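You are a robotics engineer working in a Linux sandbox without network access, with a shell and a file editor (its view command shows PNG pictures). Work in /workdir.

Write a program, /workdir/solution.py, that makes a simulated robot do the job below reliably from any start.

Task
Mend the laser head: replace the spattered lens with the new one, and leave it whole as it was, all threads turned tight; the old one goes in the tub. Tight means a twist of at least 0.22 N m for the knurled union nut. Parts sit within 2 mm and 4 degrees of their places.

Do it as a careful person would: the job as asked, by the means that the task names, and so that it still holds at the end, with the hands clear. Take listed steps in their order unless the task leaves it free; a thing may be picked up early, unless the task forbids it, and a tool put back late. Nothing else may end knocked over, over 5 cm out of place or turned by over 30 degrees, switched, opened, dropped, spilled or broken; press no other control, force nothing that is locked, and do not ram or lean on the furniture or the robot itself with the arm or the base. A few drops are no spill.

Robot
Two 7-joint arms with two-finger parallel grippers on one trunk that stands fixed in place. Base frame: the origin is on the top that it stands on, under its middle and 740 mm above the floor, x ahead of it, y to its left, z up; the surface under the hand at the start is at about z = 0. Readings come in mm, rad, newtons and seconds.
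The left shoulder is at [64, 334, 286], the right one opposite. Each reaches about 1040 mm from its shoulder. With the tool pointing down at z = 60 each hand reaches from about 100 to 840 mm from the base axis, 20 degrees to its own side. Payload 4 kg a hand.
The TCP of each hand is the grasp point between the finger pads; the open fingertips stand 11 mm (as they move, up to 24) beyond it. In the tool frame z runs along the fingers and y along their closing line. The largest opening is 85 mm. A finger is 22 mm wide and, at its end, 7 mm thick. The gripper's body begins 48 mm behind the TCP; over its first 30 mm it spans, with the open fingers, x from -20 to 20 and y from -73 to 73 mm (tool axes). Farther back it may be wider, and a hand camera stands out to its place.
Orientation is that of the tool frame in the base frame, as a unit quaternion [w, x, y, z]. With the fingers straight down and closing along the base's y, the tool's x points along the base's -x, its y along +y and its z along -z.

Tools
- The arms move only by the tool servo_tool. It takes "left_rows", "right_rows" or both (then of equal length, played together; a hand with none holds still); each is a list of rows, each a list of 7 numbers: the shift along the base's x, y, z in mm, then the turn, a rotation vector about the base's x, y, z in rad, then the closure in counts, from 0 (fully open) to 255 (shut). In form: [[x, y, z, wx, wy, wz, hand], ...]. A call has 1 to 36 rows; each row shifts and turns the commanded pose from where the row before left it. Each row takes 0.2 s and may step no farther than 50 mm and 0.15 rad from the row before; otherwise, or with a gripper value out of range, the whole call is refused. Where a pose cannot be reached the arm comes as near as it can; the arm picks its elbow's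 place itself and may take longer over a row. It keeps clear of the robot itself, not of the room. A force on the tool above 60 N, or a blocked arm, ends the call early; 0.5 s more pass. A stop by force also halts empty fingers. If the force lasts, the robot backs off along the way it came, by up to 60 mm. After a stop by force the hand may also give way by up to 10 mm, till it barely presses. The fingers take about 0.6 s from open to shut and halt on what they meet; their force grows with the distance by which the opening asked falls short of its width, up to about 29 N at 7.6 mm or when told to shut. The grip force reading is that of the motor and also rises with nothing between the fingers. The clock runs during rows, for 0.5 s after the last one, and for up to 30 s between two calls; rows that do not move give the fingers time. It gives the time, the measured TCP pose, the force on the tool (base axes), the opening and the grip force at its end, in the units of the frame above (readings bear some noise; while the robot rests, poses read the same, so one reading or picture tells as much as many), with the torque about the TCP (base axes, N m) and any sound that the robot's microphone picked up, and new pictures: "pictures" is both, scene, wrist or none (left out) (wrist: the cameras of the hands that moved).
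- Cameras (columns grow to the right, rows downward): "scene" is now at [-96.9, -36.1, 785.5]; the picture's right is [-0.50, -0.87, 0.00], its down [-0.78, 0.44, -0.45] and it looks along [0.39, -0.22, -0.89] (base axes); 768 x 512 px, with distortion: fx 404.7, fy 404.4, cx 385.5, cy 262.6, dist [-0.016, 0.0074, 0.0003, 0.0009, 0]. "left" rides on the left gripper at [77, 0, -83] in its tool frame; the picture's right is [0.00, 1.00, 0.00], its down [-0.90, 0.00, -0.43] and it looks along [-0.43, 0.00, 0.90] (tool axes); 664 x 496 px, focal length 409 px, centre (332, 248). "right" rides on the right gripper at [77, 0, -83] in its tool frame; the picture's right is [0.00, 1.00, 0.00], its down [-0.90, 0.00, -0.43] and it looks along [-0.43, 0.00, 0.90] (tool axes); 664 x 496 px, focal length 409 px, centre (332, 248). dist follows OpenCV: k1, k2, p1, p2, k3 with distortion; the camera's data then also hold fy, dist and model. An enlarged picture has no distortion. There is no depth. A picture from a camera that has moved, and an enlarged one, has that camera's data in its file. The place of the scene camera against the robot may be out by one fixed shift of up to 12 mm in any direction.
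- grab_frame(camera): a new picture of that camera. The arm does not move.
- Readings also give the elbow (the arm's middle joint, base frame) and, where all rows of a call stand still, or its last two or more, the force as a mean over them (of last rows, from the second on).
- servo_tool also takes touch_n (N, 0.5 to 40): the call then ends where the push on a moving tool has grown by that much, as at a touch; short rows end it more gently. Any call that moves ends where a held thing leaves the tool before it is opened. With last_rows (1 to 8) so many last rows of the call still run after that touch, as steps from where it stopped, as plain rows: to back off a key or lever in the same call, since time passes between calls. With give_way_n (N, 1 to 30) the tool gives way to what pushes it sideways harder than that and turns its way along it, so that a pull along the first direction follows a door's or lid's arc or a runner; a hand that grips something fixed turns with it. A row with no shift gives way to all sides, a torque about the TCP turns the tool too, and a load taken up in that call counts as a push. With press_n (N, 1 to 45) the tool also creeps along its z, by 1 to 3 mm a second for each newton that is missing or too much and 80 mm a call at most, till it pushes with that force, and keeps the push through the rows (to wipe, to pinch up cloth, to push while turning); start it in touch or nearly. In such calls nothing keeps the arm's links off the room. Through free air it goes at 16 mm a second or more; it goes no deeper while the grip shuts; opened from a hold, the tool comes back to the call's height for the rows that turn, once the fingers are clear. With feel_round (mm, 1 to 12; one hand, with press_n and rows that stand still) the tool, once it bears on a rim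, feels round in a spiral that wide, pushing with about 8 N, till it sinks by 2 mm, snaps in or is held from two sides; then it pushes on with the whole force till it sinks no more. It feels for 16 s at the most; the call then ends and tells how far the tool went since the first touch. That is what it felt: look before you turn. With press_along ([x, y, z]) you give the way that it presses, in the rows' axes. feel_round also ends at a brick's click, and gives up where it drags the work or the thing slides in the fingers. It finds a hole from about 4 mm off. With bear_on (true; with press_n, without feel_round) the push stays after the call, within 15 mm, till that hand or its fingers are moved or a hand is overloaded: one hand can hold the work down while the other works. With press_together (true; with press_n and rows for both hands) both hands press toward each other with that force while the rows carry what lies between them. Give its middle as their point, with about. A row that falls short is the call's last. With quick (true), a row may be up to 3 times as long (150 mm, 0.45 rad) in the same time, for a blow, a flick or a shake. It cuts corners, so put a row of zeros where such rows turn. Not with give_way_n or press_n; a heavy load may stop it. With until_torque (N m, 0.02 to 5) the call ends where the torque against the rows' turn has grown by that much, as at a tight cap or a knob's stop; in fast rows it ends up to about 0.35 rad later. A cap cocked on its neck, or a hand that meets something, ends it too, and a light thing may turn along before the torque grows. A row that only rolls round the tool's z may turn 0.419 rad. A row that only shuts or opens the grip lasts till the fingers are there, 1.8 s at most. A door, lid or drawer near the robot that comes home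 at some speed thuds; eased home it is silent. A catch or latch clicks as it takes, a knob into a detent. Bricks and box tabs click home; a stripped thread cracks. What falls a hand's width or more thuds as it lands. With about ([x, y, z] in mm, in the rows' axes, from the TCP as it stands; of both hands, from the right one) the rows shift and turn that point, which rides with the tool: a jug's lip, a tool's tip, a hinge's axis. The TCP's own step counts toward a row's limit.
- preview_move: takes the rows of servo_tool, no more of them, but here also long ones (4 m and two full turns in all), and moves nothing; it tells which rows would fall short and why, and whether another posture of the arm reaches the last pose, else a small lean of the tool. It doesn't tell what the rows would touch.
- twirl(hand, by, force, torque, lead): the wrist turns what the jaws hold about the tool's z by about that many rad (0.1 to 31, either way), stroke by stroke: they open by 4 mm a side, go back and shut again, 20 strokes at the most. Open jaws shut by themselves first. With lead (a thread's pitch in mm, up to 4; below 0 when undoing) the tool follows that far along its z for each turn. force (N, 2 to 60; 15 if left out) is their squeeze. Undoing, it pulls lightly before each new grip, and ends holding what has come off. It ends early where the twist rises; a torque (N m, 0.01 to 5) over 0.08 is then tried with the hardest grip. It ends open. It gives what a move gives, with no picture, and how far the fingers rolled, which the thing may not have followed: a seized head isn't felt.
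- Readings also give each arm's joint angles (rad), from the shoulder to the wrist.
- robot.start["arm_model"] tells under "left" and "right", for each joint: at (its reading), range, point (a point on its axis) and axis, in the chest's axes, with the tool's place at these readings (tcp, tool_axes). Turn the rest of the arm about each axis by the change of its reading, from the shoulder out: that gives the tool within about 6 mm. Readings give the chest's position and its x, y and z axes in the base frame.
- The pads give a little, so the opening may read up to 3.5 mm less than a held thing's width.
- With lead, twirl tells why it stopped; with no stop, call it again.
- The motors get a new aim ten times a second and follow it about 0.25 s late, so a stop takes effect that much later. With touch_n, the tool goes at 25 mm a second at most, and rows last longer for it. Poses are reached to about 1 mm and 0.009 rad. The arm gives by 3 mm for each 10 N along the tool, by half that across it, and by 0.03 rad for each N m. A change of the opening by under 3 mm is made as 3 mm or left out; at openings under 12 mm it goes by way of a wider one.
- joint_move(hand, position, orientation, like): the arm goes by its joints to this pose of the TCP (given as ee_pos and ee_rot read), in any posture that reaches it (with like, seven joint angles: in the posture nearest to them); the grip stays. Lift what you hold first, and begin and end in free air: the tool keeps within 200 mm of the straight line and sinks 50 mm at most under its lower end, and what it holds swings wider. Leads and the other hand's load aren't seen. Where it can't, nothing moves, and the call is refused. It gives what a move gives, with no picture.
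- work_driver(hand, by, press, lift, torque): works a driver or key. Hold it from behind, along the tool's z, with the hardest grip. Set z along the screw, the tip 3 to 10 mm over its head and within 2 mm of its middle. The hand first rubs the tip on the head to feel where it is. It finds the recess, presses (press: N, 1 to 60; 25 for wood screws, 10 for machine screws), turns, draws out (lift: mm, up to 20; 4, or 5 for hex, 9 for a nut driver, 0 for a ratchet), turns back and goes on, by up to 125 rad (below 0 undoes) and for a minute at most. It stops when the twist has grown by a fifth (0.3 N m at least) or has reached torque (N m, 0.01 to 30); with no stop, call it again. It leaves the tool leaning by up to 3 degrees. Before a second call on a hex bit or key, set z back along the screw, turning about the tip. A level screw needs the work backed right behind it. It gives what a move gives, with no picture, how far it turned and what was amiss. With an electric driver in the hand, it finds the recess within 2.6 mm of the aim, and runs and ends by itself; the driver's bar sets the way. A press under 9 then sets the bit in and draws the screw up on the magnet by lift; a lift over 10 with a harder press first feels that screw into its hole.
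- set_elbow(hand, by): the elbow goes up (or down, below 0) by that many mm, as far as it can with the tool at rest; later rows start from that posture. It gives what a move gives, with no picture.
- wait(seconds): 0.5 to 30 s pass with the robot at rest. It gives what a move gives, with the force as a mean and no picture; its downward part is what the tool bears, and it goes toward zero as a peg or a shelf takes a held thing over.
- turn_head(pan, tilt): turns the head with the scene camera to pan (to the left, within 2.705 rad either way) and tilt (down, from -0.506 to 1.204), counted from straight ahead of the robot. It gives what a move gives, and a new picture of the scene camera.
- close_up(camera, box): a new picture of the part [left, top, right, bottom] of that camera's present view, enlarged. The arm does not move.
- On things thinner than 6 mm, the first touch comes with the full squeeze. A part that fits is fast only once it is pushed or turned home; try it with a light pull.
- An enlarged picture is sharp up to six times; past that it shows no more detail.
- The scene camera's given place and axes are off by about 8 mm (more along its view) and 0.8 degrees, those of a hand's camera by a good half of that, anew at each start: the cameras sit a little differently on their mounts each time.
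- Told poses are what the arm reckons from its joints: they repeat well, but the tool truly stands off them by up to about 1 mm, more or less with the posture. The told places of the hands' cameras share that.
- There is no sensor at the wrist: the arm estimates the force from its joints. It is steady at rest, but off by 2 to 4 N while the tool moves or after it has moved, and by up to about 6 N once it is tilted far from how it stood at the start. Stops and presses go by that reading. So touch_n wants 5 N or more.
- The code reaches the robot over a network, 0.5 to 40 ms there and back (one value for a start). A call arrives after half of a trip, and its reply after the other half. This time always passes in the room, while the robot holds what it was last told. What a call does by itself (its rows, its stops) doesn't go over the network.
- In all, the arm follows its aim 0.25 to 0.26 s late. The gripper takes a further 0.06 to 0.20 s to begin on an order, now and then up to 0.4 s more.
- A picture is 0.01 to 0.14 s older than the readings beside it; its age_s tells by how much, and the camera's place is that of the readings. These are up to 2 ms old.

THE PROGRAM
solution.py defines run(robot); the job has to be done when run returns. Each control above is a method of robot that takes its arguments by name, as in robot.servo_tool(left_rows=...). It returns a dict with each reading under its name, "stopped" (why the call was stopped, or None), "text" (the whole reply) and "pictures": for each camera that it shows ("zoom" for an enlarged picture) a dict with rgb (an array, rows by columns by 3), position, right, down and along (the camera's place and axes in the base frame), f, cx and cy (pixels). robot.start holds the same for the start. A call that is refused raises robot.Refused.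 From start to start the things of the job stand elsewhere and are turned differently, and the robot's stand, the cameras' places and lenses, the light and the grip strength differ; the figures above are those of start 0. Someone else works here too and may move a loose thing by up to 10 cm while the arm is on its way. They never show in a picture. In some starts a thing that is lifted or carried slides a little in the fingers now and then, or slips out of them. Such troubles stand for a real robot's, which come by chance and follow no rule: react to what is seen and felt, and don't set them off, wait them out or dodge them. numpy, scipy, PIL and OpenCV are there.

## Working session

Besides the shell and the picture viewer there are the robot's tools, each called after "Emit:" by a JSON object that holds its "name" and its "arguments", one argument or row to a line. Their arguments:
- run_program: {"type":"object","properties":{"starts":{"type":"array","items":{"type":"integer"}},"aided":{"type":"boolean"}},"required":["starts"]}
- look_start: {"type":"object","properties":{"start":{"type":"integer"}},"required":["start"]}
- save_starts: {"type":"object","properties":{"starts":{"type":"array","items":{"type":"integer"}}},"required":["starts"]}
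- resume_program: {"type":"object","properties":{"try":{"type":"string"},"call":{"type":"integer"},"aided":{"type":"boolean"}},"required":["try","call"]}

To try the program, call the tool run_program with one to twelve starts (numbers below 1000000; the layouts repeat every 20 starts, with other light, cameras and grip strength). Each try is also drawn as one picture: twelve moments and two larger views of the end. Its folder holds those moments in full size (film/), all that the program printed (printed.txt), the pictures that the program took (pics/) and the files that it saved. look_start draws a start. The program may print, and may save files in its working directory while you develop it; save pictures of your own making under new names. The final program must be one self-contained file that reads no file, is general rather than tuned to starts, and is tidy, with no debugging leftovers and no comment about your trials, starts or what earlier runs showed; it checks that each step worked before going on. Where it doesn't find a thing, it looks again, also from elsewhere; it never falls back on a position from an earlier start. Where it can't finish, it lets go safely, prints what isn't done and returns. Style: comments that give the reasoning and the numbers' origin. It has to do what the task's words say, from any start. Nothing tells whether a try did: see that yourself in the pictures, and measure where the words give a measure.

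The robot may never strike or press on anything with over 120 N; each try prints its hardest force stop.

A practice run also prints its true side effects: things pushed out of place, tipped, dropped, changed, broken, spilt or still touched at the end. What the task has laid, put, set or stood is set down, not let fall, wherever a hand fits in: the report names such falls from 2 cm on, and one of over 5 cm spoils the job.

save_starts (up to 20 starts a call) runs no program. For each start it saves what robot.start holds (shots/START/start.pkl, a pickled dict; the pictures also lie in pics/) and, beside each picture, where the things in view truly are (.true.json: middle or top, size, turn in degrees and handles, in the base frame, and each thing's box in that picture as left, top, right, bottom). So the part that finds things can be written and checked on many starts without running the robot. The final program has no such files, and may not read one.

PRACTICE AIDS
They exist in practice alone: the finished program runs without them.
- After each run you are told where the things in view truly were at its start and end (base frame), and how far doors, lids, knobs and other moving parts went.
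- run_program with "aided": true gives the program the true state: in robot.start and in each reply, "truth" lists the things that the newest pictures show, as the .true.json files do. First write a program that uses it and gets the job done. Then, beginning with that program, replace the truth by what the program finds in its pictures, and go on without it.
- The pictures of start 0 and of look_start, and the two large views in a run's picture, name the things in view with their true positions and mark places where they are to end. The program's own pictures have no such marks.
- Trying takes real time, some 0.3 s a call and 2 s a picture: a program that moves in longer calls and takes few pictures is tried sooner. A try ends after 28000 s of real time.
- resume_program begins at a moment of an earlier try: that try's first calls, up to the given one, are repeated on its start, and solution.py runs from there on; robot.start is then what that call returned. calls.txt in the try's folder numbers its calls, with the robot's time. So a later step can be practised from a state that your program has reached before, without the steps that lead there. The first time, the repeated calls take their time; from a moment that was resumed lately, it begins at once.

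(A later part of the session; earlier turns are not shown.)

```bash
cd /workdir; cat src/a_head.py src/d_arm.py src/e_room.py
```

```text
"""Mend the laser head: nut off, nozzle off, spattered lens into the tub, new lens in, nozzle on, nut tight.

Lengths are in mm, angles in rad, forces in N, and places in the base frame, unless said otherwise.
"""
from collections import namedtuple
from contextlib import suppress
from itertools import product

import cv2
import numpy as np
from scipy.optimize import least_squares
from scipy.spatial.transform import Rotation

UP = np.array([0.0, 0.0, 1.0])
AROUND = np.radians(np.arange(0, 360, 15))    # the headings that a search tries
RING = np.c_[np.cos(AROUND), np.sin(AROUND), 0 * AROUND]


class Setback(Exception):
    """One attempt went wrong; the step can be tried again."""


class Slip(Setback):
    """The part in the fingers has left them."""

    def __init__(self, part):
        super().__init__(f"the {part.name} slipped out of the fingers")
        self.part = part


class Trouble(Exception):
    """A step could not be done, though it was tried again."""


# ---------------------------------------------------------------- geometry

def turn(vector):
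    return Rotation.from_rotvec(vector).as_matrix()


def turn_of(matrix):
    return Rotation.from_matrix(matrix).as_rotvec()


def unit(v):
    v = np.asarray(v, float)
    return v / np.maximum(np.linalg.norm(v, axis=-1, keepdims=True), 1e-12)


def norm(v):
    return float(np.linalg.norm(v))


def wrap(angle):
    return (angle + np.pi) % (2 * np.pi) - np.pi


def at(place, z):
    return np.array([place[0], place[1], z], float)


def angle_between(a, b):
    return float(np.arctan2(norm(np.cross(a, b)), np.dot(a, b)))


def swing(a, b):
    """The shortest turn that takes direction a to direction b, as a rotation vector."""
    about = np.cross(a, b)
    if norm(about) < 1e-9:
        about = np.cross(a, [0.6, 0.8, 0.0] if abs(a[2]) > 0.5 else UP)
    return unit(about) * angle_between(a, b)


class Pose(namedtuple("Pose", "foot axis")):
    """Where a round part is: the middle of its underside, and the direction from there to its top."""

    @property
    def axes(self):
        return turn(swing(UP, self.axis))

    @property
    def tilt(self):
        return angle_between(self.axis, UP)

    def point(self, height):
        return self.foot + height * self.axis

    def lifted(self, by):
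        return Pose(self.foot + by * UP, self.axis)

    def changed(self, step):
        """Shifted by step[:3] and leant by step[3:]."""
        return Pose(self.foot + step[:3], unit(self.axes @ [step[3], step[4], 1.0]))

    def seen_from(self, origin, axes):
        return Pose(axes.T @ (self.foot - origin), axes.T @ self.axis)

    def carried_by(self, origin, axes):
        return Pose(origin + axes @ self.foot, axes @ self.axis)


# ---------------------------------------------------------------- the arms

SHOULDER = np.array([64.0, 334.0, 286.0])    # the left one
UPPER_ARM, FOREARM, HAND = 420.8, 314.3, 309.5    # from the arm's model
FINGERS_DOWN = np.diag([1.0, -1.0, -1.0])    # the camera's side of the tool toward the base's x
WINDING = 2.4       # the wrist turns this far either way before the elbow has to sink for it
TURN_STEP = 0.14    # a row may turn by 0.15


def tool_axes(heading, along=-UP):
    """The tool with its camera's side toward this heading, then leant so that the fingers point along."""
    return turn(swing(-UP, along)) @ turn(heading * UP) @ FINGERS_DOWN


def heading_of(axes):
    side = turn(swing(axes[:, 2], -UP)) @ axes[:, 0]
    return np.arctan2(side[1], side[0])


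def swivelled(place, axes, centre, by):
    """The tool's pose turned about the upright through this point."""
    return centre + turn(by * UP) @ (place - centre), turn(by * UP) @ axes


def fingertip(gap):
    """How far the tips stand beyond the TCP: they swing on 57 mm links, from 11 mm (open) to 24 mm (shut)."""
    return 11 + 57.15 * (np.sqrt(1 - (gap / 114.3 - 0.1) ** 2) - 0.765)


def finger_hulls(gap):
    """Corners, in the tool's axes, of the pads, the fingers' backs, the links and the palm, with a little to spare."""
    y, z = gap / 2, fingertip(gap)
    outlines = ([(11.5, y, z), (11.5, y + 8, z), (11.5, y, z - 39), (11.5, y + 8, z - 39)],
                [(8, y + 6, z - 8), (8, y + 13, z - 14), (14, y + 20, z - 42), (14, y + 3, z - 42)],
                [(18, y + 4, z - 42), (18, y + 16, z - 42), (20, y + 1, -70), (20, y + 33, z - 56), (20, y + 33, -70)],
                [(22, 0, -47), (22, 25, -47), (22, 0, -70), (22, 25, -70)])
    return [np.array([(sx * a, sy * b, c) for a, b, c in outline for sx in (-1, 1)])
            for outline in outlines for sy in (-1, 1)]


def hand_points(gap):
    """Points all over the hand, in the tool's axes: fingers, palm, wrist and camera."""
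    points = [(hull[:, None] + t * (hull[None] - hull[:, None])).reshape(-1, 3)
              for hull in finger_hulls(gap) for t in (0.25, 0.5)]
    points += [radius * RING + z * UP for radius, z in (
        (20, -48), (42, -78), (48, -110), (50, -150), (60, -220), (65, -270), (70, -320))]
    points += [radius * RING + [82, 0, z] for radius, z in ((0, -61), (20, -66), (32, -85), (32, -105))]
    return np.unique(np.vstack(points).round(), axis=0)


class Arm:
    def __init__(self, robot, side):
        self.robot, self.side = robot, side
        self.sign = 1 if side == "left" else -1
        self.shoulder = SHOULDER * [1, self.sign, 1]
        self.note(robot.start)
        self.aim, self.closure = (self.place, self.axes), 0
        self.rested = self.joints    # its posture when it was first taken aside
        picture = robot.start["pictures"][side]
        self.camera = self.axes.T @ (picture["position"] - self.place), self.axes.T @ camera_axes(picture)
        self.green = bench_colour(picture)
        self.head = None    # the head's axis as this arm finds it, once its camera is calibrated
        self.load = None    # the part in its fingers,
        self.grip = None    # and that part's pose in the tool's axes

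    def note(self, reply):
        def read(name):
            return np.array(reply[f"{self.side}_{name}"], float)
        self.place, self.axes = read("ee_pos"), Rotation.from_quat(read("ee_rot")[[1, 2, 3, 0]]).as_matrix()
        self.force, self.torque, self.gap = read("ft_force"), read("ft_torque"), float(read("finger_gap"))
        self.elbow, self.joints = read("elbow"), read("joint angles")

    @property
    def twist(self):
        """The torque on the tool about the head's axis, in N m."""
        return (self.torque + np.cross(self.place - self.head, self.force) / 1000)[2]

    # Reach and the wrist's winding

    def to_wrist(self, place, axes):
        return place - HAND * axes[:, 2] - self.shoulder

    def reaches(self, place, axes):
        """The elbow folds to 230 mm and stretches to 735 mm; this keeps some way from both, and from the mast."""
        wrist = self.to_wrist(place, axes)
        return 243 < norm(wrist) < 710 and (wrist[0] > 0 or self.sign * wrist[1] > -180)

    def bearing(self, place, axes):
        return np.arctan2(*self.to_wrist(place, axes)[1::-1])

    def winding(self, place, axes):
        """How far the wrist is turned from its middle, where the camera is on the side away from the shoulder."""
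        return wrap(heading_of(axes) - self.bearing(place, axes))

    def elbow_points(self, place, axes):
        """Where the elbow's underside may be. It stays up, unless a leant tool winds the last joint near its end."""
        wrist = self.to_wrist(place, axes)
        across, far = unit(np.cross(UP, wrist)), norm(wrist)
        rise = np.arccos((far ** 2 + UPPER_ARM ** 2 - FOREARM ** 2) / (2 * far * UPPER_ARM))
        elbow = UPPER_ARM * turn(-rise * across) @ unit(wrist)
        hinge = unit(np.cross(wrist - elbow, axes[:, 2]))
        last_joint = angle_between(hinge if np.dot(hinge, across) < -0.5 else -hinge, axes[:, 1])
        swings = np.linspace(0, 1.7, 6) * np.sign(self.winding(place, axes)) if last_joint > WINDING + 0.2 else [0]
        return np.vstack([self.shoulder + turn(by * unit(wrist)) @ elbow + 55 * RING - 40 * UP for by in swings])

    def wound(self, place, winding):
        """The tool's axes, fingers down, with the wrist turned so far."""
        return tool_axes(self.bearing(place, FINGERS_DOWN) + winding)

    def raise_elbow(self):
        """Leant moves can leave the elbow out to the side, where it meets the mast and hems the wrist in."""
        aside = np.dot(self.elbow - self.shoulder, unit(np.cross(UP, self.to_wrist(self.place, self.axes))))
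        dbg("elbow", self.side, aside, self.elbow) if abs(aside) > 60 else None  #D
        if abs(aside) > 120:
            with suppress(self.robot.Refused):
                self.note(self.robot.set_elbow(hand=self.side, by=300))
                dbg("   raised", self.elbow, self.place - self.aim[0])  #D

    # Moves

    def path(self, stops, step=45.0, turn_step=TURN_STEP):
        """Poses, one for each row, through these stops; the wrist never winds over its ends."""
        place, axes = self.aim
        wrist_turn = -self.sign * self.joints[6]
        winding = wrist_turn + wrap(self.winding(place, axes) - wrist_turn)
        poses = []
        for to, to_axes in stops:
            bearing_change = wrap(self.bearing(to, to_axes) - self.bearing(place, axes))
            twist = wrap(heading_of(to_axes) - heading_of(axes))
            if abs(twist) > 0.05:
                twist = self.winding(to, to_axes) - winding + bearing_change
            lean, to_lean = swing(-UP, axes[:, 2]), swing(-UP, to_axes[:, 2])
            count = int(max(norm(to - place) / step, (abs(twist) + norm(to_lean - lean)) / turn_step)) + 1
            for t in np.arange(1, count + 1) / count:
                poses.append((place + t * (to - place), turn(lean + t * (to_lean - lean))
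                              @ turn((heading_of(axes) + t * twist) * UP) @ FINGERS_DOWN))
            place, axes, winding = to, to_axes, winding + twist - bearing_change
        return poses

    def rows(self, poses):
        """The robot takes each shift to the nearest 0.1 mm; with the places rounded, nothing is lost over the rows."""
        return [[*(b[0].round(1) - a[0].round(1)).tolist(), *turn_of(b[1] @ a[1].T).tolist(), self.closure]
                for a, b in zip([self.aim] + poses, poses)]

    def can_follow(self, stops):
        rows = self.rows(self.path(stops, 150.0, 0.7))
        return "every row is in reach" in self.robot.preview_move(**{self.side + "_rows": rows})["text"]

    def follow(self, poses, **stop_at):
        """Play these poses. Tells whether the touch or torque asked for ended it; other stops are setbacks."""
        far = norm(poses[-1][0] - self.aim[0]) > 30
        for first in range(0, len(poses), 36):
            batch = poses[first:first + 36]
            reply = self.robot.servo_tool(**{self.side + "_rows": self.rows(batch)}, **stop_at)
            self.note(reply)
            self.aim = batch[-1]
            short = norm(self.place - self.aim[0]) > 8 or norm(turn_of(self.axes @ self.aim[1].T)) > 0.15
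            if reply["stopped"] or short:
                self.aim = self.place, self.axes
            if self.load and (self.gap < self.load.width - 6 or "left the tool" in (reply["stopped"] or "")):
                part, self.load = self.load, None
                part.pose = self.grip.carried_by(self.place, self.axes)
                raise Slip(part)
            if reply["stopped"] and stop_at:
                return True
            if reply["stopped"] or short:
                raise Setback(f"the {self.side} arm did not get where it should")
        # After a stop, the arm's own aim and the one kept here differ a little; moves through the air take that out.
        if far and not stop_at:
            place, axes = self.aim
            self.aim = place + 0.3 * (self.place - place), turn(0.3 * turn_of(self.axes @ axes.T)) @ axes
        return False

    def go(self, place, axes=None, step=45.0, **stop_at):
        return self.follow(self.path([(place, self.aim[1] if axes is None else axes)], step), **stop_at)

    def go_by_joints(self, place, axes):
        """The way out of a posture that no straight move leaves; it swings wide, so it is kept for that."""
        self.note(self.robot.joint_move(hand=self.side, position=place.tolist(), like=self.rested.tolist(),
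                                        orientation=Rotation.from_matrix(axes).as_quat()[[3, 0, 1, 2]].tolist()))
        self.aim = self.place, self.axes

    def wind(self, winding):
        self.roll(winding - self.winding(*self.aim))

    def advance(self, by, step=45.0, **stop_at):
        """Move along the fingers."""
        return self.go(self.aim[0] + by * self.aim[1][:, 2], step=step, **stop_at)

    def roll(self, by, rise=0.0, **stop_at):
        """Turn about the tool's own axis, counterclockwise from behind the hand.

        The rows are no longer than other turns: in faster ones the elbow swings out to help the wrist.
        """
        (place, axes), count = self.aim, int(abs(by) / TURN_STEP) + 1
        return self.follow([(place - t * rise * axes[:, 2], axes @ turn(-t * by * UP))
                            for t in np.arange(1, count + 1) / count], **stop_at)

    def swivel(self, by):
        """Turn about the head's axis, counterclockwise from above."""
        count = int(abs(by) / 0.05) + 1
        self.follow([swivelled(*self.aim, self.head, t * by) for t in np.arange(1, count + 1) / count])

    def open_to(self, gap):
        self.closure = int(np.clip(round(255 * (1 - gap / 85)), 0, 255))
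        self.follow([self.aim])

    # Pictures

    def view(self, picture):
        hidden = [self.place + hull @ self.axes.T for hull in finger_hulls(self.gap)]
        return View(picture, self.place + self.axes @ self.camera[0], self.axes @ self.camera[1], self.green, hidden)

    def look(self):
        picture = self.robot.grab_frame(camera=self.side)["pictures"][self.side]
        self.green = bench_colour(picture)
        return dbg_view(self, self.view(picture), picture)  #D
        return self.view(picture)

    def look_at(self, point, radius):
        """An enlarged picture of all within this radius of a point."""
        picture = self.robot.start["pictures"][self.side]
        whole, size = self.view(picture), np.array(picture["rgb"].shape[1::-1])
        half = np.minimum(radius * whole.scale(point) * size / size[1], size / 2)
        middle = np.clip(whole.project(point), half, size - half)
        box = [int(v) for v in (*(middle - half), *(middle + half))]
        picture = self.robot.close_up(camera=self.side, box=box)["pictures"]["zoom"]
        return dbg_view(self, self.view(picture), picture)  #D
        return self.view(picture)


# ---------------------------------------------------------------- the bench

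CELL = 2.0
CORNER = np.array([-100.0, -650.0])    # the map covers all that the arms reach in front of the robot
GRID = np.stack(np.meshgrid(CORNER[0] + CELL * np.arange(450), CORNER[1] + CELL * np.arange(650), indexing="ij"), -1)
FROM_MAST = np.linalg.norm(GRID, axis=-1)
FROM_ARM = np.hypot(GRID[..., 0] - SHOULDER[0], abs(GRID[..., 1]) - SHOULDER[1])

# Half length, half width and height of the head's plate, body, side plates and hose fittings.
HEAD_BOXES = [(50, 65, 11), (32, 32, 90), (20, 46, 46), (47, 18, 40)]
TUB_HALF, TUB_RIM, TUB_FLOOR = np.array([52.5, 47.5]), 32.0, 4.0


def cells(points):
    index = np.rint((np.asarray(points)[..., :2] - CORNER) / CELL).astype(int)
    return tuple(np.moveaxis(np.clip(index, 0, np.array(GRID.shape[:2]) - 1), -1, 0))


def disc(radius):
    return cv2.getStructuringElement(cv2.MORPH_ELLIPSE, (2 * round(radius / CELL) + 1,) * 2)


def distance_to(mask):
    return CELL * cv2.distanceTransform((~mask).astype(np.uint8), cv2.DIST_L2, 5)


def in_box(points, middle, heading, half):
    local = (points - middle[:2]) @ turn(heading * UP)[:2, :2]
    return (abs(local) <= half).all(axis=-1)


def from_above(view, stuff, z):
    """The picture's colour map laid out on the bench's grid, at this height."""
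    pixels = view.project(np.dstack([GRID, np.full(GRID.shape[:2], z)]))
    return (view.sample(view.like(stuff), pixels) > 0.5) & view.shows(pixels)


def find_tub(view, near=None):
    """The tub's middle and heading, from its red rim; None unless the picture shows the whole of it."""
    red = cv2.morphologyEx(from_above(view, "red", TUB_RIM).astype(np.uint8), cv2.MORPH_CLOSE, disc(4))
    found = []
    for outline in cv2.findContours(red, cv2.RETR_EXTERNAL, cv2.CHAIN_APPROX_SIMPLE)[0]:
        middle, size, degrees = cv2.minAreaRect((CORNER + CELL * outline[:, 0, ::-1]).astype(np.float32))
        # The near wall's outside shows too, and adds up to 20 mm on the camera's side.
        if 85 < min(size) and max(size) < 128 and cv2.contourArea(outline) * CELL ** 2 > 0.5 * size[0] * size[1]:
            found.append((np.array(middle), np.radians(degrees) + (np.pi / 2 if size[1] > size[0] else 0)))
    near = view.eye if near is None else near
    return min(found, key=lambda tub: norm(tub[0] - near[:2]), default=None)


class Bench:
    """What stands where: bare top, head, tub, leaflet and loose parts, as heights on a grid."""

    def __init__(self, views, head):
        self.head = head
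        self.bare = np.any([from_above(view, "bench", 0.0) for view in views], axis=0)
        self.bare = cv2.morphologyEx(self.bare.astype(np.uint8), cv2.MORPH_CLOSE, disc(3)) > 0    # scratches
        self.tub = None
        # The robot's mast, its foot, and the arms' bases under their shoulders stand on the bench too.
        robot = np.select([FROM_MAST < 42, FROM_MAST < 60, FROM_ARM < 70], [270.0, 40.0, 270.0])
        self.fixed = np.max([self.leaflet(), self.head_heights(), robot], axis=0)

    def head_heights(self):
        near = np.linalg.norm(GRID - self.head[:2], axis=-1) < 85
        heading = min(np.radians(np.arange(0, 180, 2)),
                      key=lambda h: self.bare[near][in_box(GRID[near], self.head, h, HEAD_BOXES[0][:2])].sum())
        neck = 102 * (np.linalg.norm(GRID - self.head[:2], axis=-1) < 23)
        return np.max([neck] + [box[2] * in_box(GRID, self.head, heading, box[:2]) for box in HEAD_BOXES], axis=0)

    def leaflet(self):
        """The leaflet leans back from its foot, 265 mm up in 150; its foot is the longest straight end of the green."""
        large = cv2.morphologyEx((~self.bare).astype(np.uint8), cv2.MORPH_OPEN, disc(70)) > 0
        offset = GRID - self.head[:2]
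        border = offset[large & (distance_to(self.bare) <= CELL) & (np.linalg.norm(offset, axis=-1) < 450)]
        lines = []
        for heading in np.radians(np.arange(-50, 51)):
            back = np.array([np.cos(heading), np.sin(heading)])
            votes, depths = np.histogram(border @ back, np.arange(60, 360, 2))
            votes = np.convolve(votes, [1, 1, 1], "same")
            lines.append((votes.max(), depths[votes.argmax()], heading))
        votes, depth, heading = max(lines)
        dbg("leaflet", votes, depth, np.degrees(heading))  #D
        if votes * CELL < 100:
            return 270.0 * large
        behind = offset @ [np.cos(heading), np.sin(heading)] - depth
        return np.clip(10 + behind * 265 / 150, 0, 270) * ~self.bare

    def heights(self, parts):
        top = self.fixed.astype(np.float32)
        if self.tub:
            walls = in_box(GRID, *self.tub, TUB_HALF) & ~in_box(GRID, *self.tub, TUB_HALF - 5)
            top = np.maximum(top, TUB_RIM * walls + TUB_FLOOR * (in_box(GRID, *self.tub, TUB_HALF) & ~walls))
        for part in parts:
            points = part.shape.points(part.pose, CELL)
            np.maximum.at(top, cells(points), points[:, 2])
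        return top.astype(np.float32)


class Room:
    """Tells how far a hand keeps from all that stands on the bench."""

    def __init__(self, heights):
        self.heights = heights
        self.layers = []
        for margin in (2, 4, 6, 10, 14, 20):
            grown = cv2.dilate(heights, disc(margin))
            self.layers.append((margin, grown + np.where(grown > 12, margin, 1.0)))

    def clearance(self, points):
        index = cells(points)
        return max([margin for margin, top in self.layers if (points[:, 2] >= top[index]).all()], default=0)
```

```bash
cd /workdir; cat src/b_vision.py src/c_find.py
```

```text
# ---------------------------------------------------------------- the parts' shapes

class Shape:
    """A solid of revolution, given by its outline: (radius, height, stuff of the face up to the next point)."""

    def __init__(self, *outlines):
        faces = [(a, b) for line in outlines for a, b in zip(line, line[1:])]
        self.r0, self.z0, self.r1, self.z1 = np.array([[*a[:2], *b[:2]] for a, b in faces], float).T
        self.stuff = np.array([a[2] for a, _ in faces] + ["air"])
        self.rings = sorted({p[:2] for line in outlines for p in line if p[0] > 0})
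        self.radius, self.height = self.r0.max(), self.z0.max()

    def cast(self, eye, rays):
        """For each ray from the eye (in the shape's own axes): how far it gets, and the face it meets (-1: none)."""
        flat = self.z0 == self.z1
        slope = (self.r1 - self.r0) / np.where(flat, 1.0, self.z1 - self.z0)
        dx, dy, dz = rays.T[:, :, None]
        r_eye = self.r0 + slope * (eye[2] - self.z0)
        a = dx ** 2 + dy ** 2 - (slope * dz) ** 2
        b = eye[0] * dx + eye[1] * dy - r_eye * slope * dz
        c = eye[0] ** 2 + eye[1] ** 2 - r_eye ** 2
        with np.errstate(all="ignore"):
            t = (self.z0 - eye[2]) / dz
            r = np.hypot(eye[0] + t * dx, eye[1] + t * dy)
            reach = np.where(flat & (t > 0) & ((r - self.r0) * (r - self.r1) <= 0), t, np.inf)
            for sign in (-1, 1):
                t = (-b + sign * np.sqrt(b * b - a * c)) / a
                z = eye[2] + t * dz
                reach = np.where(~flat & (t > 0) & (t < reach) & ((z - self.z0) * (z - self.z1) <= 0), t, reach)
        nearest = reach.min(axis=1)
        return nearest, np.where(np.isfinite(nearest), reach.argmin(axis=1), -1)

    def points(self, pose, spacing=8.0):
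        """Points all over its surface."""
        count = int(max(self.height, self.radius) / spacing) + 2
        r, z = (np.linspace(a, b, count).reshape(-1, 1) for a, b in ((self.r0, self.r1), (self.z0, self.z1)))
        a = np.linspace(0, 2 * np.pi, int(2 * np.pi * self.radius / spacing), endpoint=False)
        return pose.foot + np.stack([r * np.cos(a), r * np.sin(a), z + 0 * a], -1).reshape(-1, 3) @ pose.axes.T

    def resting(self, spot, axis):
        """Its pose with its axis this way, its middle over the spot and its lowest point on it."""
        lowest = min(z * axis[2] - r * norm(axis[:2]) for r, z in self.rings)
        return Pose(at(spot - axis * self.height / 2, spot[2] - lowest), axis)

    def lines(self, eye, spacing):
        """Points, with their tangents, on all rims and on the flanks' outlines as seen from the eye."""
        points, tangents = [], []
        for r, z in self.rings:
            a = np.linspace(0, 2 * np.pi, max(16, int(2 * np.pi * r / spacing)), endpoint=False)
            points.append(np.c_[r * np.cos(a), r * np.sin(a), np.full(len(a), z)])
            tangents.append(np.c_[-np.sin(a), np.cos(a), 0 * a])
        for r0, z0, r1, z1 in zip(self.r0, self.z0, self.r1, self.z1):
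            count = int(abs(z1 - z0) / spacing)
            grazing = (r0 + (r1 - r0) * (eye[2] - z0) / (z1 - z0)) / max(norm(eye[:2]), 1e-6) if count else 1
            if abs(grazing) < 1:
                for a in np.arctan2(eye[1], eye[0]) + np.arccos(grazing) * np.array([-1, 1]):
                    ends = np.array([[r * np.cos(a), r * np.sin(a), z] for r, z in ((r0, z0), (r1, z1))])
                    points.append(ends[0] + np.outer((np.arange(count) + 0.5) / count, ends[1] - ends[0]))
                    tangents.append(np.tile(unit(ends[1] - ends[0]), (count, 1)))
        return np.vstack(points), np.vstack(tangents)


def raised(outline, by):
    return [(r, z + by, stuff) for r, z, stuff in outline]


# The outlines are measured in enlarged pictures of the parts.
LENS_OUTLINE = [(0, 7.2, "glass"), (13.1, 7.2, "blue"), (13.1, 14, "blue"), (14.1, 15, "blue"), (17.45, 15, "blue"),
                (17.95, 14.5, "blue"), (17.95, 0.6, "blue"), (17.35, 0, "blue"), (14.1, 0, "blue"), (13.1, 1, "blue"),
                (13.1, 4, "glass"), (0, 4, "")]
NOZZLE_OUTLINE = [(0, 70, "hollow"), (1.8, 70, "hollow"), (1.8, 84, "copper"), (4, 84, "copper"),
                  (10.65, 60.2, "copper"), (10.35, 55.5, "steel"), (10.9, 55, "steel"), (10.9, 17.6, "brass"),
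                  (17.92, 17.6, "brass"), (17.92, 6, "brass"), (12.5, 6, "brass"), (12.5, 0, "brass"),
                  (7.6, 0, "bore"), (7.6, 17, "bore"), (0, 17, "")]
NUT_OUTLINE = [(12, 32, "hollow"), (12, 34.3, "dark"), (13, 35, "dark"), (25.7, 35, "dark"), (26.2, 34.5, "dark"),
               (26.2, 30, "dark"), (26.7, 29.5, "dark"), (26.7, 0.8, "dark"), (25.8, 0, "dark"), (22.5, 0, "hollow"),
               (22.5, 32, "hollow"), (12, 32, "")]
NECK_OUTLINE = [(0, 97, "window"), (11.9, 97, "window"), (11.9, 99, "steel"), (18.5, 99, "steel"),
                (18.5, 101, "steel"), (19.7, 102, "steel"), (22, 102, "steel"), (22, 90, "steel"), (0, 90, "")]


# ---------------------------------------------------------------- pictures

USUAL_GREEN = np.float32([95, 130, 105])


def ramp(x, low, high):
    return np.clip((x - low) / (high - low), 0, 1)


def camera_axes(picture):
    return np.array([picture["right"], picture["down"], picture["along"]], float).T


def bench_colour(picture):
    """The bench's green as this camera shows it in this light."""
    pixels = picture["rgb"][::4, ::4].reshape(-1, 3).astype(np.float32)
    green = pixels[(pixels[:, 1] > 1.15 * pixels[:, 0]) & (pixels[:, 1] > 1.04 * pixels[:, 2])]
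    return np.median(green, axis=0) if len(green) > 500 else USUAL_GREEN


class View:
    """A picture with its camera's place and axes (columns: right, down, along)."""

    def __init__(self, picture, eye, axes, bench, hidden=()):
        self.eye, self.axes, self.f = eye, axes, picture["f"]
        self.centre = np.array([picture["cx"], picture["cy"]]) - 0.5    # counted from the first pixel's middle
        self.rgb = cv2.GaussianBlur(picture["rgb"].astype(np.float32), (0, 0), 0.7)
        self.bench = bench
        self.clear = np.ones(self.rgb.shape[:2], np.uint8)
        for corners in hidden:
            ahead = corners[(corners - eye) @ axes[:, 2] > 5]
            cv2.fillConvexPoly(self.clear, cv2.convexHull(self.project(ahead).astype(np.int32)), 0)
        self.maps = {}

    def project(self, points):
        d = (np.asarray(points) - self.eye) @ self.axes
        return self.centre + self.f * d[..., :2] / np.maximum(d[..., 2:], 1e-3)

    def rays(self, pixels):
        d = (np.asarray(pixels, float) - self.centre) / self.f
        return unit(np.concatenate([d, np.ones_like(d[..., :1])], axis=-1) @ self.axes.T)

    def on_level(self, pixels, z):
        rays = self.rays(pixels)
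        return self.eye + rays * (z - self.eye[2]) / np.minimum(rays[..., 2:], -1e-3)

    def scale(self, points):
        """Pixels to the mm at these points."""
        return self.f / np.maximum((np.asarray(points) - self.eye) @ self.axes[:, 2], 1e-3)

    @staticmethod
    def sample(image, pixels):
        pixels = np.clip(pixels, -9999, 9999).astype(np.float32)
        pixels = pixels if pixels.ndim == 3 else pixels[:, None]
        return cv2.remap(image, pixels[..., 0], pixels[..., 1], cv2.INTER_LINEAR, borderValue=0)

    def shows(self, pixels):
        """Which of these pixels lie in the picture and are not behind the fingers."""
        return self.sample(self.clear, pixels).reshape(pixels.shape[:-1]) > 0

    def like(self, stuff):
        """How much each pixel has this stuff's colour, 0 to 1; None for stuff without a colour of its own.

        The colours are first scaled so that the bench has its usual green, which takes out light and cast.
        """
        if stuff not in self.maps:
            r, g, b = np.moveaxis(self.rgb * (USUAL_GREEN / self.bench), 2, 0)
            top = np.maximum(np.maximum(r, g), b) + 8
            green = g - (r + b) / 2
            tests = {
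                "bench": lambda: ramp((g - np.maximum(r, b)) / top, 0.04, 0.10) * ramp(green, 9, 15),
                # The lens's ring turns purple where it mirrors the tub, and cyan in glare or beside the bench.
                "blue": lambda: np.maximum(ramp((b - g) / top, 0.17, 0.33) * ramp((b - r) / top, -0.15, 0.0),
                                           ramp((b - g) / top, 0.03, 0.13) * ramp((b - r) / top, 0.28, 0.42)),
                "window": lambda: ramp(r, 90, 50),
                "hollow": lambda: ramp(top, 60, 30),
                "red": lambda: ramp((r - g) / top, 0.25, 0.4) * ramp((g - b) / top, 0.11, 0.05),
                "copper": lambda: ramp((r - g) / top, 0.18, 0.32) * ramp((g - b) / top, 0.05, 0.13),
                "brass": lambda: ramp((np.minimum(r, g) - b) / top, 0.17, 0.33) * ramp((r - g) / top, 0.42, 0.3),
                "dark": lambda: ramp(top, 150, 115) * ramp(green, 19, 9) * ramp(abs(r - b) / top, 0.3, 0.18),
            }
            self.maps[stuff] = tests[stuff]().astype(np.float32) if stuff in tests else None
        return self.maps[stuff]


def meet(view, shape, pose, pixels):
    """How far the rays of these pixels get, and which faces of the shape they meet."""
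    return shape.cast(pose.axes.T @ (view.eye - pose.foot), view.rays(pixels) @ pose.axes)


# Points of a shape, counted from its foot with its axis this way, and the pixels at which they were found.
Edges = namedtuple("Edges", "axis points normals targets tried")


def find_edges(view, shape, pose, reach, screens=()):
    """Look across each visible border between two stuffs, up to reach mm either way, for where it truly is."""
    points, tangents = shape.lines(pose.axes.T @ (view.eye - pose.foot), 1.5)
    points, tangents = points @ pose.axes.T, tangents @ pose.axes.T
    world = pose.foot + points
    pixels = view.project(world)
    normals = unit((view.project(world + 0.1 * tangents) - pixels)[:, ::-1] * [1, -1])
    across = normals * view.scale(world)[:, None]    # one mm across the border, in pixels
    distance = np.linalg.norm(world - view.eye, axis=1)
    (far_a, face_a), (far_b, face_b) = (meet(view, shape, pose, pixels + s * across) for s in (-0.1, 0.1))
    stuff_a, stuff_b = shape.stuff[face_a], shape.stuff[face_b]
    keep = (stuff_a != stuff_b) & (np.minimum(far_a, far_b) > distance - 3)
    keep &= view.shows(pixels - 1.5 * across) & view.shows(pixels + 1.5 * across)
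    for other in screens:
        for s in (-2, 2):
            keep &= meet(view, *other, pixels + s * across)[0] > distance
    coloured = [s for s in set(shape.stuff) if view.like(s) is not None]
    keep &= np.isin(stuff_a, coloured) | np.isin(stuff_b, coloured)
    points, pixels, normals, across, stuff_a, stuff_b = (
        v[keep] for v in (points, pixels, normals, across, stuff_a, stuff_b))
    if not len(points):
        return Edges(pose.axis, points, normals, pixels, 0)
    grain = 1 / view.scale(pose.foot)    # one pixel, in mm
    reach = max(reach, 1.5 * grain)
    step = max(0.06, reach / 30)
    half = int(np.ceil(max(0.8, reach / 4, 2 * grain) / step))
    offsets = np.arange(-int(reach / step) - half, int(reach / step) + half + 1) * step
    track = pixels[:, None] + offsets[None, :, None] * across[:, None]
    seen = view.shows(track)

    def rise(signal, width):
        """Mean after less mean before, for each offset within reach."""
        total = np.cumsum(signal, axis=1) - signal / 2
        part = lambda k: total[:, half + k:total.shape[1] - half + k]
        return (part(width) - 2 * part(0) + part(-width)) / width

    colours, width = view.sample(view.rgb, track), min(half, max(1, int(max(0.2, grain) / step)))
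    steep = np.linalg.norm(rise(colours, width), axis=2)
    # Dark grey against steel or shadow shows only as a step in the light, of a tenth or so.
    contrast = steep / (np.linalg.norm(colours[:, half:-half], axis=2) + 30)
    score = 0.45 * ((stuff_a == "dark") | (stuff_b == "dark"))[:, None] * ramp(contrast, 0.03, 0.12)
    for stuff in coloured:
        side = (stuff_b == stuff).astype(float) - (stuff_a == stuff)
        score = score + side[:, None] * rise(view.sample(view.like(stuff), track), half)
    score = score * (seen[:, :-2 * half] & seen[:, 2 * half:])
    inner = offsets[half:-half]
    best = (score * (1 - 0.3 * (inner / reach) ** 2)).argmax(axis=1)
    good = score.max(axis=1) > 0.3
    # The colour maps are not linear in the light, so the steepest change of the colour itself sets the place.
    steep = steep * (abs(inner - inner[best][:, None]) <= max(0.4, 2 * width * step))
    weight = np.maximum(steep - 0.6 * steep.max(axis=1, keepdims=True), 0) + 1e-9
    found = (weight * inner).sum(axis=1) / weight.sum(axis=1)
    return Edges(pose.axis, points[good], normals[good], (pixels + found[:, None] * across)[good], len(points))


def misfit(view, pose, edges):
    """How far, in mm, the shape's borders lie from those found."""
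    world = pose.foot + edges.points @ turn(swing(edges.axis, pose.axis)).T
    return ((view.project(world) - edges.targets) * edges.normals).sum(axis=1) / view.scale(world)


FREE = np.array([30, 30, 10, 0.4, 0.4])          # how far a fit may stray from its guess: x, y, z, two leans
STANDING = np.array([30, 30, 0.02, 1e-4, 1e-4])


def fit(view, shape, guess, freedom=FREE, reach=6.0, screens=()):
    """The pose that lays the shape's borders on the picture's, and the share of them that then agree."""
    step, pose, agree = np.zeros(5), guess, 0.0
    for span in [reach] + [s for s in (6.0, 4.0, 2.5, 1.5, 1.0, 0.7) if s <= reach]:
        edges = find_edges(view, shape, pose, span, screens)
        if len(edges.points) < 12:
            return pose, 0.0
        spread = max(span / 5, 0.4 / view.scale(pose.foot))
        # Height and lean show only in small differences, so they stay near the guess until the rest is close.
        scale = freedom * [1, 1, *[min(1, 1 / span ** 2)] * 3]
        for _ in range(4):
            base = misfit(view, guess.changed(step), edges)
            slopes = np.array([misfit(view, guess.changed(step + 1e-4 * e), edges) - base for e in np.eye(5)]).T / 1e-4
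            weight = 0.2 / (spread ** 2 + base ** 2)    # neighbouring points err alike: five count as one
            step = step - np.linalg.solve(slopes.T @ (weight[:, None] * slopes) + np.diag(scale ** -2),
                                          slopes.T @ (weight * base) + step / scale ** 2)
        pose = guess.changed(step)
        agree = (abs(misfit(view, pose, edges)) < max(0.5, 0.8 / view.scale(pose.foot))).sum() / max(edges.tried, 40)
    return pose, agree


def coverage(view, shape, pose, screens=()):
    """How well the picture's colours fill the shape and end with it: their overlap over their union."""
    middle = pose.point((shape.height + shape.z0.min()) / 2)
    size = (np.hypot(shape.radius, (shape.height - shape.z0.min()) / 2) + 4) * view.scale(middle)
    steps = np.linspace(-size, size, 28)
    pixels = view.project(middle) + np.stack(np.meshgrid(steps, steps), axis=-1).reshape(-1, 2)
    reach, face = meet(view, shape, pose, pixels)
    seen = view.shows(pixels)
    for other in screens:
        seen &= meet(view, *other, pixels)[0] >= np.minimum(reach, norm(middle - view.eye))
    stuff = shape.stuff[face]
    both = either = hidden = 0.0
    for name in set(shape.stuff) & {"blue", "copper", "brass", "dark", "window"}:
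        wanted, found = stuff == name, view.sample(view.like(name), pixels)[:, 0]
        both += found[seen & wanted].sum()
        either += (seen & wanted).sum() + found[seen & (face < 0)].sum() / 2
        hidden += (~seen & wanted).sum()
    return both / max(either, hidden / 2, 1)


def spots(view, stuff, radius, level):
    """The middles, in pixels, of patches of this stuff with about this radius, the plainest first."""
    middle = view.on_level(np.array(view.clear.shape[::-1]) / 2, level)
    size = np.clip(radius * view.scale(middle), 1.5, min(view.clear.shape) / 2)
    shrink = min(1.0, 6 / size)
    patch = cv2.resize(view.like(stuff) * view.clear, None, fx=shrink, fy=shrink, interpolation=cv2.INTER_AREA)
    patch = cv2.morphologyEx(patch, cv2.MORPH_CLOSE, cv2.getStructuringElement(cv2.MORPH_ELLIPSE, (9, 9)))    # rings
    patch = cv2.GaussianBlur(patch, (0, 0), 0.7 * size * shrink) - cv2.GaussianBlur(patch, (0, 0), 1.6 * size * shrink)
    rows, columns = np.nonzero((patch == cv2.dilate(patch, np.ones((7, 7)))) & (patch > 0.06))
    order = np.argsort(-patch[rows, columns])[:12]
    return (np.c_[columns, rows][order] + 0.5) / shrink - 0.5


Sighting = namedtuple("Sighting", "sure pose")


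def best_sighting(sightings):
    return max(sightings, key=lambda found: found.sure, default=Sighting(0.0, None))


def crossing(eyes, points):
    """Where sightings of one point best agree: each is some seven times surer across its ray than along it."""
    weights = [np.eye(3) - 0.98 * np.outer(ray, ray) for ray in unit(np.subtract(points, eyes))]
    return np.linalg.solve(sum(weights), sum(weight @ point for weight, point in zip(weights, points)))


class Part:
    """A loose round part: how it looks, how it is gripped, and where it was last seen."""

    outline = None
    seat = None      # height of its underside on the whole head
    colour = None    # the stuff by which it is picked out,
    patch = None     # and the height and radius of that stuff on it
    width = None     # the opening that the fingers read on it
    tip = None       # height of the fingertips over its underside, in a square grip
    waist = None     # height of the pads' middle in a leant grip
    lean = 0.8       # the most that the fingers can lean on it as it stands, with the camera clear of the bench
    sag = 0.0        # how far its axis points down when it lies on its side
    propped = 0.8    # its tilt, roughly, when it leans on something

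    def __init__(self, name):
        self.name, self.shape = name, Shape(self.outline)
        # This far behind any grip on it, the fingertips are clear of it.
        self.depth = max(self.shape.height - self.tip, np.hypot(self.shape.radius, self.shape.height / 2) + 5) + 12
        self.pose = None
        self.seated = False    # whether it sits right on the head

    @property
    def middle(self):
        return self.pose.point(self.shape.height / 2)

    def lying(self, heading):
        """Its axis when it lies on its side with its top toward this heading."""
        return unit([np.cos(heading), np.sin(heading), -np.tan(self.sag)])

    def grasp(self, pose, axes):
        """The TCP's place for gripping it at this pose with the tool turned so."""
        along = -np.dot(axes[:, 2], pose.axis)
        # The pads meet its axis 5 mm behind their tips. Their corners must stay off the end that it may stand on.
        height, spare = self.waist, 4 + 5 * abs(along) + 9 * np.sqrt(max(1 - along ** 2, 0))
        if along > 0.99:
            height = self.tip + 5
        elif abs(along) > 0.4:
            height = max(height, spare) if along > 0 else min(height, self.shape.height - spare)
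        return pose.point(height) - (fingertip(self.width) - 5) * axes[:, 2]

    def fit_to(self, view, guess, reach, screens):
        return fit(view, self.shape, guess, FREE, reach, screens)

    def judge(self, view, guess, reach, screens=()):
        """Fit it near the guess; gives the pose and how well edges and colours bear that out, 0 to 1."""
        pose, agree = self.fit_to(view, guess, reach, screens)
        sure = min(agree, coverage(view, self.shape, pose, screens))
        dbg("judge", self.name, guess.foot, "->", pose.foot, "tilt", np.degrees(pose.tilt), agree, sure)  #D
        return Sighting(sure, pose)

    def sightings(self, view, level, possible, screens):
        """Its poses, resting at about this height, that the picture suggests at pixels where that is possible."""
        propped = [np.sin(self.propped), 0, np.cos(self.propped)]
        axes = [UP, *map(self.lying, AROUND), *(turn(heading * UP) @ propped for heading in AROUND[::2])]
        heights = [level + self.shape.resting(np.zeros(3), axis).point(self.patch[0])[2] for axis in axes]
        for pixel in filter(possible, spots(view, self.colour, self.patch[1], heights[0])):
            guesses = [Pose(view.on_level(pixel, z) - self.patch[0] * axis, axis) for z, axis in zip(heights, axes)]
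            fill = [coverage(view, self.shape, guess, screens) for guess in guesses]
            tried = 8 if view.scale(guesses[0].foot) > 2.5 else 2    # only a near view tells the ways of lying apart
            for k in {0, *np.argsort(fill)[-tried:]}:
                if fill[k] > max(0.25, 0.5 * max(fill)):
                    yield self.judge(view, guesses[k], 8.0, screens)

    def alike(self, a, b, shift, lean=np.pi):
        """Whether two of its poses differ by less than this, leaving aside which end is which."""
        middles = [pose.point(self.shape.height / 2) for pose in (a, b)]
        return norm(middles[0] - middles[1]) < shift and abs(np.dot(a.axis, b.axis)) >= np.cos(lean)


class Lens(Part):
    outline, seat, colour, patch = LENS_OUTLINE, 99.0, "blue", (8, 18)
    width, tip, waist, lean = 35.4, 5.5, 7.5, 0.6

    def __init__(self, name, clean):
        super().__init__(name)
        self.clean = clean

    def fit_to(self, view, guess, reach, screens):
        """Its two faces differ only in how deep the glass lies. That shows from near by, unless at a glancing angle."""
        pose, agree = super().fit_to(view, guess, reach, screens)
        facing = np.dot(pose.axis, unit(view.eye - pose.point(self.waist)))
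        if self.clean and agree > 0.4 and view.scale(pose.foot) > 3 and abs(facing) > 0.5:
            flipped, better = super().fit_to(view, Pose(pose.point(self.shape.height), -pose.axis), 2.5, screens)
            if better > agree + 0.05:    # the right way round, 0.1 to 0.2 more of its edges agree
                pose, agree = flipped, better
        return pose, agree if self.has_its_glass(view, pose) else 0.0

    def has_its_glass(self, view, pose):
        """The new lens's glass is bluish and the spattered one's brown; where none shows, it may be either."""
        pixels = view.project(pose.point(5.5) + np.mgrid[-9:10:2, -9:10:2, 0:1].reshape(3, -1).T @ pose.axes.T)
        pixels = pixels[(self.shape.stuff[meet(view, self.shape, pose, pixels)[1]] == "glass") & view.shows(pixels)]
        if len(pixels) < 12:
            return True
        red, _, blue = np.median(view.sample(view.rgb, pixels)[:, 0], axis=0) * USUAL_GREEN / view.bench
        return (blue > 0.85 * red) == self.clean


class Nozzle(Part):
    outline, seat, colour, patch = NOZZLE_OUTLINE, 108.0, "copper", (66, 10)
    width, tip, waist = 22.0, 26.0, 37.0
    sag = 0.17    # from its collar down to its cone
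    propped = 1.1


class Nut(Part):
    outline, seat, colour, patch = NUT_OUTLINE, 96.0, "dark", (17.5, 26.7)
    # The square grip is shallow, so that the nozzle's tip stays clear of the palm as the nut goes over it.
    width, tip, waist = 53.5, 24.0, 17.5

    def fit_to(self, view, guess, reach, screens):
        """Its outline is the same end for end, but only its top is evenly lit from the rim inward."""
        pose, agree = super().fit_to(view, guess, reach, screens)
        facing = np.dot(pose.axis, unit(view.eye - pose.point(self.waist)))
        end = pose.point(self.shape.height * (facing > 0))
        inner, rim = (view.project(end + radius * RING @ pose.axes.T) for radius in (18.5, 24.3))
        seen = view.shows(inner) & view.shows(rim)
        if agree > 0.2 and abs(facing) > 0.3 and seen.sum() > 5:
            inner, rim = (view.sample(view.rgb, pixels[seen]).sum(axis=-1) + 1 for pixels in (inner, rim))
            even = abs(np.median(inner / rim) - 1) < 0.25    # the top gives 0.9 to 1.1, the mouth mostly under 0.6
            if even != (facing > 0):
                flipped, better = super().fit_to(view, Pose(pose.point(self.shape.height), -pose.axis), 4.0, screens)
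                if better > agree or not even:
                    return flipped, better
        return pose, agree
```

```bash
cd /workdir; ls runs | tail -12; cat dev/br.sh; cat dev/x11.py; dev/br.sh 039_start8 170 | grep -n -i -E "setback|slip|step|drag|DROP" | head -80
```

```text
037_start3
038_start3
039_start10
039_start12
039_start13
039_start14
039_start18
039_start19
039_start6
039_start7
039_start8
039_start9
#!/bin/bash
# brief log
for d in /workdir/runs/$1*; do echo "== $d"; grep -v "judge\| pic \|elbow\|raised\|the force on the tool changed\|ROUGH\|best left 2.8\|in hand\|spare" $d/out.txt | awk '/preview/{n++; if(n>2) next} !/preview/{if(n>2) print "   (",n,"previews)"; n=0} {print}' | cut -c1-${2:-150}; done
SCEN = None
_step1 = Job.step; _left = {}; _rng = []
def step(self):
    arm, part = self.arm, self.arm.load
    if not _rng: _rng.append(np.random.default_rng(int(abs(self.robot.start['left_ee_pos'][0]) * 10) + SCEN[0])); _left.update(SCEN[1])
    rng = _rng[0]
    if part and _left.get(part.name) and angle_between(arm.grip.axis, -UP) < 0.12:
        _left[part.name] -= 1
        free = distance_to(self.room().heights > 0); bare = distance_to(~self.bench.bare)
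        ok = (free > 60) & (bare > 40) & (GRID[..., 0] > 130) & (FROM_ARM > 200) & (np.linalg.norm(GRID - arm.head[:2], axis=-1) < 260)
        for _ in range(30):
            spot = GRID[ok][rng.integers(ok.sum())]
            axes = arm.wound(at(spot, 60), rng.uniform(-2, 2)) @ turn([0, -rng.uniform(0.55, 0.75), 0])
            place = at(spot, {'nozzle': 25, 'union nut': 55, 'new lens': 30}[part.name]) - axes @ arm.grip.foot
            best = self.best_of([(0.0, place, axes)], self.room(), 70, 0.0)
            if best: break
        if best:
            self.travel(best); part.pose = arm.grip.carried_by(arm.place, arm.axes); arm.load = None
            arm.open_to(part.width + 14); arm.go(arm.aim[0] + 70 * UP); self.robot.wait(seconds=1)
            t = [t for t in self.robot.grab_frame(camera=arm.side)['truth'] if t['name'] == _N.get(part.name, part.name)]
            dbg('ROUND dropped', part.name, 'at', spot, '->', *([np.array(t[0]['centre']), t[0]['tilt']] if t else []))
            raise Slip(part)
    return _step1(self)
Job.step = step
6:  89.5 #57 STEP load None ['spattered lens', 'nozzle', 'union nut'] []
20: 262.0 #129 ROUND dropped union nut at [ 284. -188.] -> [ 281. -186.   18.] 0
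21: 262.0 #129 SLIP the union nut slipped out of the fingers [ 283.88 -188.44   54.91]
22: 264.2 #131 STEP load None ['spattered lens', 'nozzle'] ['union nut']
24: 276.6 #143 STEP load None ['spattered lens', 'nozzle'] []
28: 300.0 #159 ROUND dropped nozzle at [294. -82.] -> [ 356. -115.   14.] 100
29: 300.0 #159 SLIP the nozzle slipped out of the fingers [294.41 -81.8   24.69]
30: 302.5 #161 STEP load None ['spattered lens'] ['nozzle']
35: 304.8 #171 SETBACK the left arm did not get where it should
37: 306.2 #173 STEP load None ['spattered lens'] ['nozzle']
42: 308.2 #183 SETBACK the left arm did not get where it should
44: 309.6 #185 STEP load None ['spattered lens'] ['nozzle']
49: 311.7 #195 SETBACK the left arm did not get where it should
51: 313.1 #197 STEP load None ['spattered lens'] ['nozzle']
61: 342.1 #222 STEP load None ['spattered lens'] []
64: 353.9 #230 STEP load spattered lens [] []
71: 366.2 #245 STEP load None [] []
75: 399.6 #265 ROUND dropped new lens at [250. 122.] -> [252. 118.   8.] 0
76: 399.6 #265 SLIP the new lens slipped out of the fingers [250.39 121.7   29.82]
78: 402.1 #267 STEP load None [] ['new lens']
80: 424.3 #281 STEP load None [] []
83: 441.2 #291 STEP load new lens [] []
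90: 451.6 #304 STEP load None ['new lens'] []
92: 459.6 #310 drag nozzle [-55.   0.   0.] [ 342.5 -106.4   60.6] [ 1.7 -1.7  2.8] True
94: 462.9 #311 dragged [ 288.5 -106.7   58.9] [3.8 0.4 5. ]
95: 463.8 #312 SETBACK no grip had room at the nozzle
96: 466.6 #314 STEP load None ['new lens'] ['nozzle']
98: 479.4 #326 STEP load None ['new lens'] []
101: 495.6 #336 STEP load nozzle ['new lens'] []
106: 503.5 #341 SLIP the nozzle slipped out of the fingers [ 278.67 -106.26  114.71]
107: 506.2 #343 STEP load None ['new lens'] ['nozzle']
109: 522.2 #355 STEP load None ['new lens'] []
112: 537.3 #365 STEP load nozzle ['new lens'] []
119: 553.9 #378 STEP load None ['new lens'] []
122: 570.9 #388 STEP load nozzle ['new lens'] []
129: 591.1 #401 SETBACK the nozzle is not where it should be
130: 595.4 #404 STEP load None ['new lens'] ['nozzle', 'nozzle']
139: 638.1 #431 STEP load None ['new lens'] []
146: 675.7 #457 ROUND dropped nozzle at [298. -64.] -> [ 336. -121.   14.] 100
147: 675.7 #457 SLIP the nozzle slipped out of the fingers [297.97 -64.62  25.46]
149: 678.0 #459 STEP load None ['new lens'] ['nozzle']
151: 692.1 #471 STEP load None ['new lens'] []
155: 707.7 #482 SLIP the nozzle slipped out of the fingers [309.25 -89.19  39.36]
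156: 713.1 #485 STEP load None ['new lens'] ['nozzle']
158: 725.9 #497 STEP load None ['new lens'] []
161: 742.1 #508 STEP load nozzle ['new lens'] []
168: 761.8 #522 STEP load None ['new lens'] []
171: 776.3 #533 STEP load nozzle ['new lens'] []
178: 794.1 #546 STEP load None ['new lens'] []
181: 811.3 #557 STEP load nozzle ['new lens'] []
188: 824.3 #571 STEP load None ['new lens', 'nozzle'] []
190: 836.5 #581 STEP load union nut ['new lens', 'nozzle'] []
196: 856.0 #594 STEP load None ['new lens', 'nozzle', 'union nut'] []
217: 991.8 #652 STEP load None ['new lens', 'nozzle', 'union nut'] []
```

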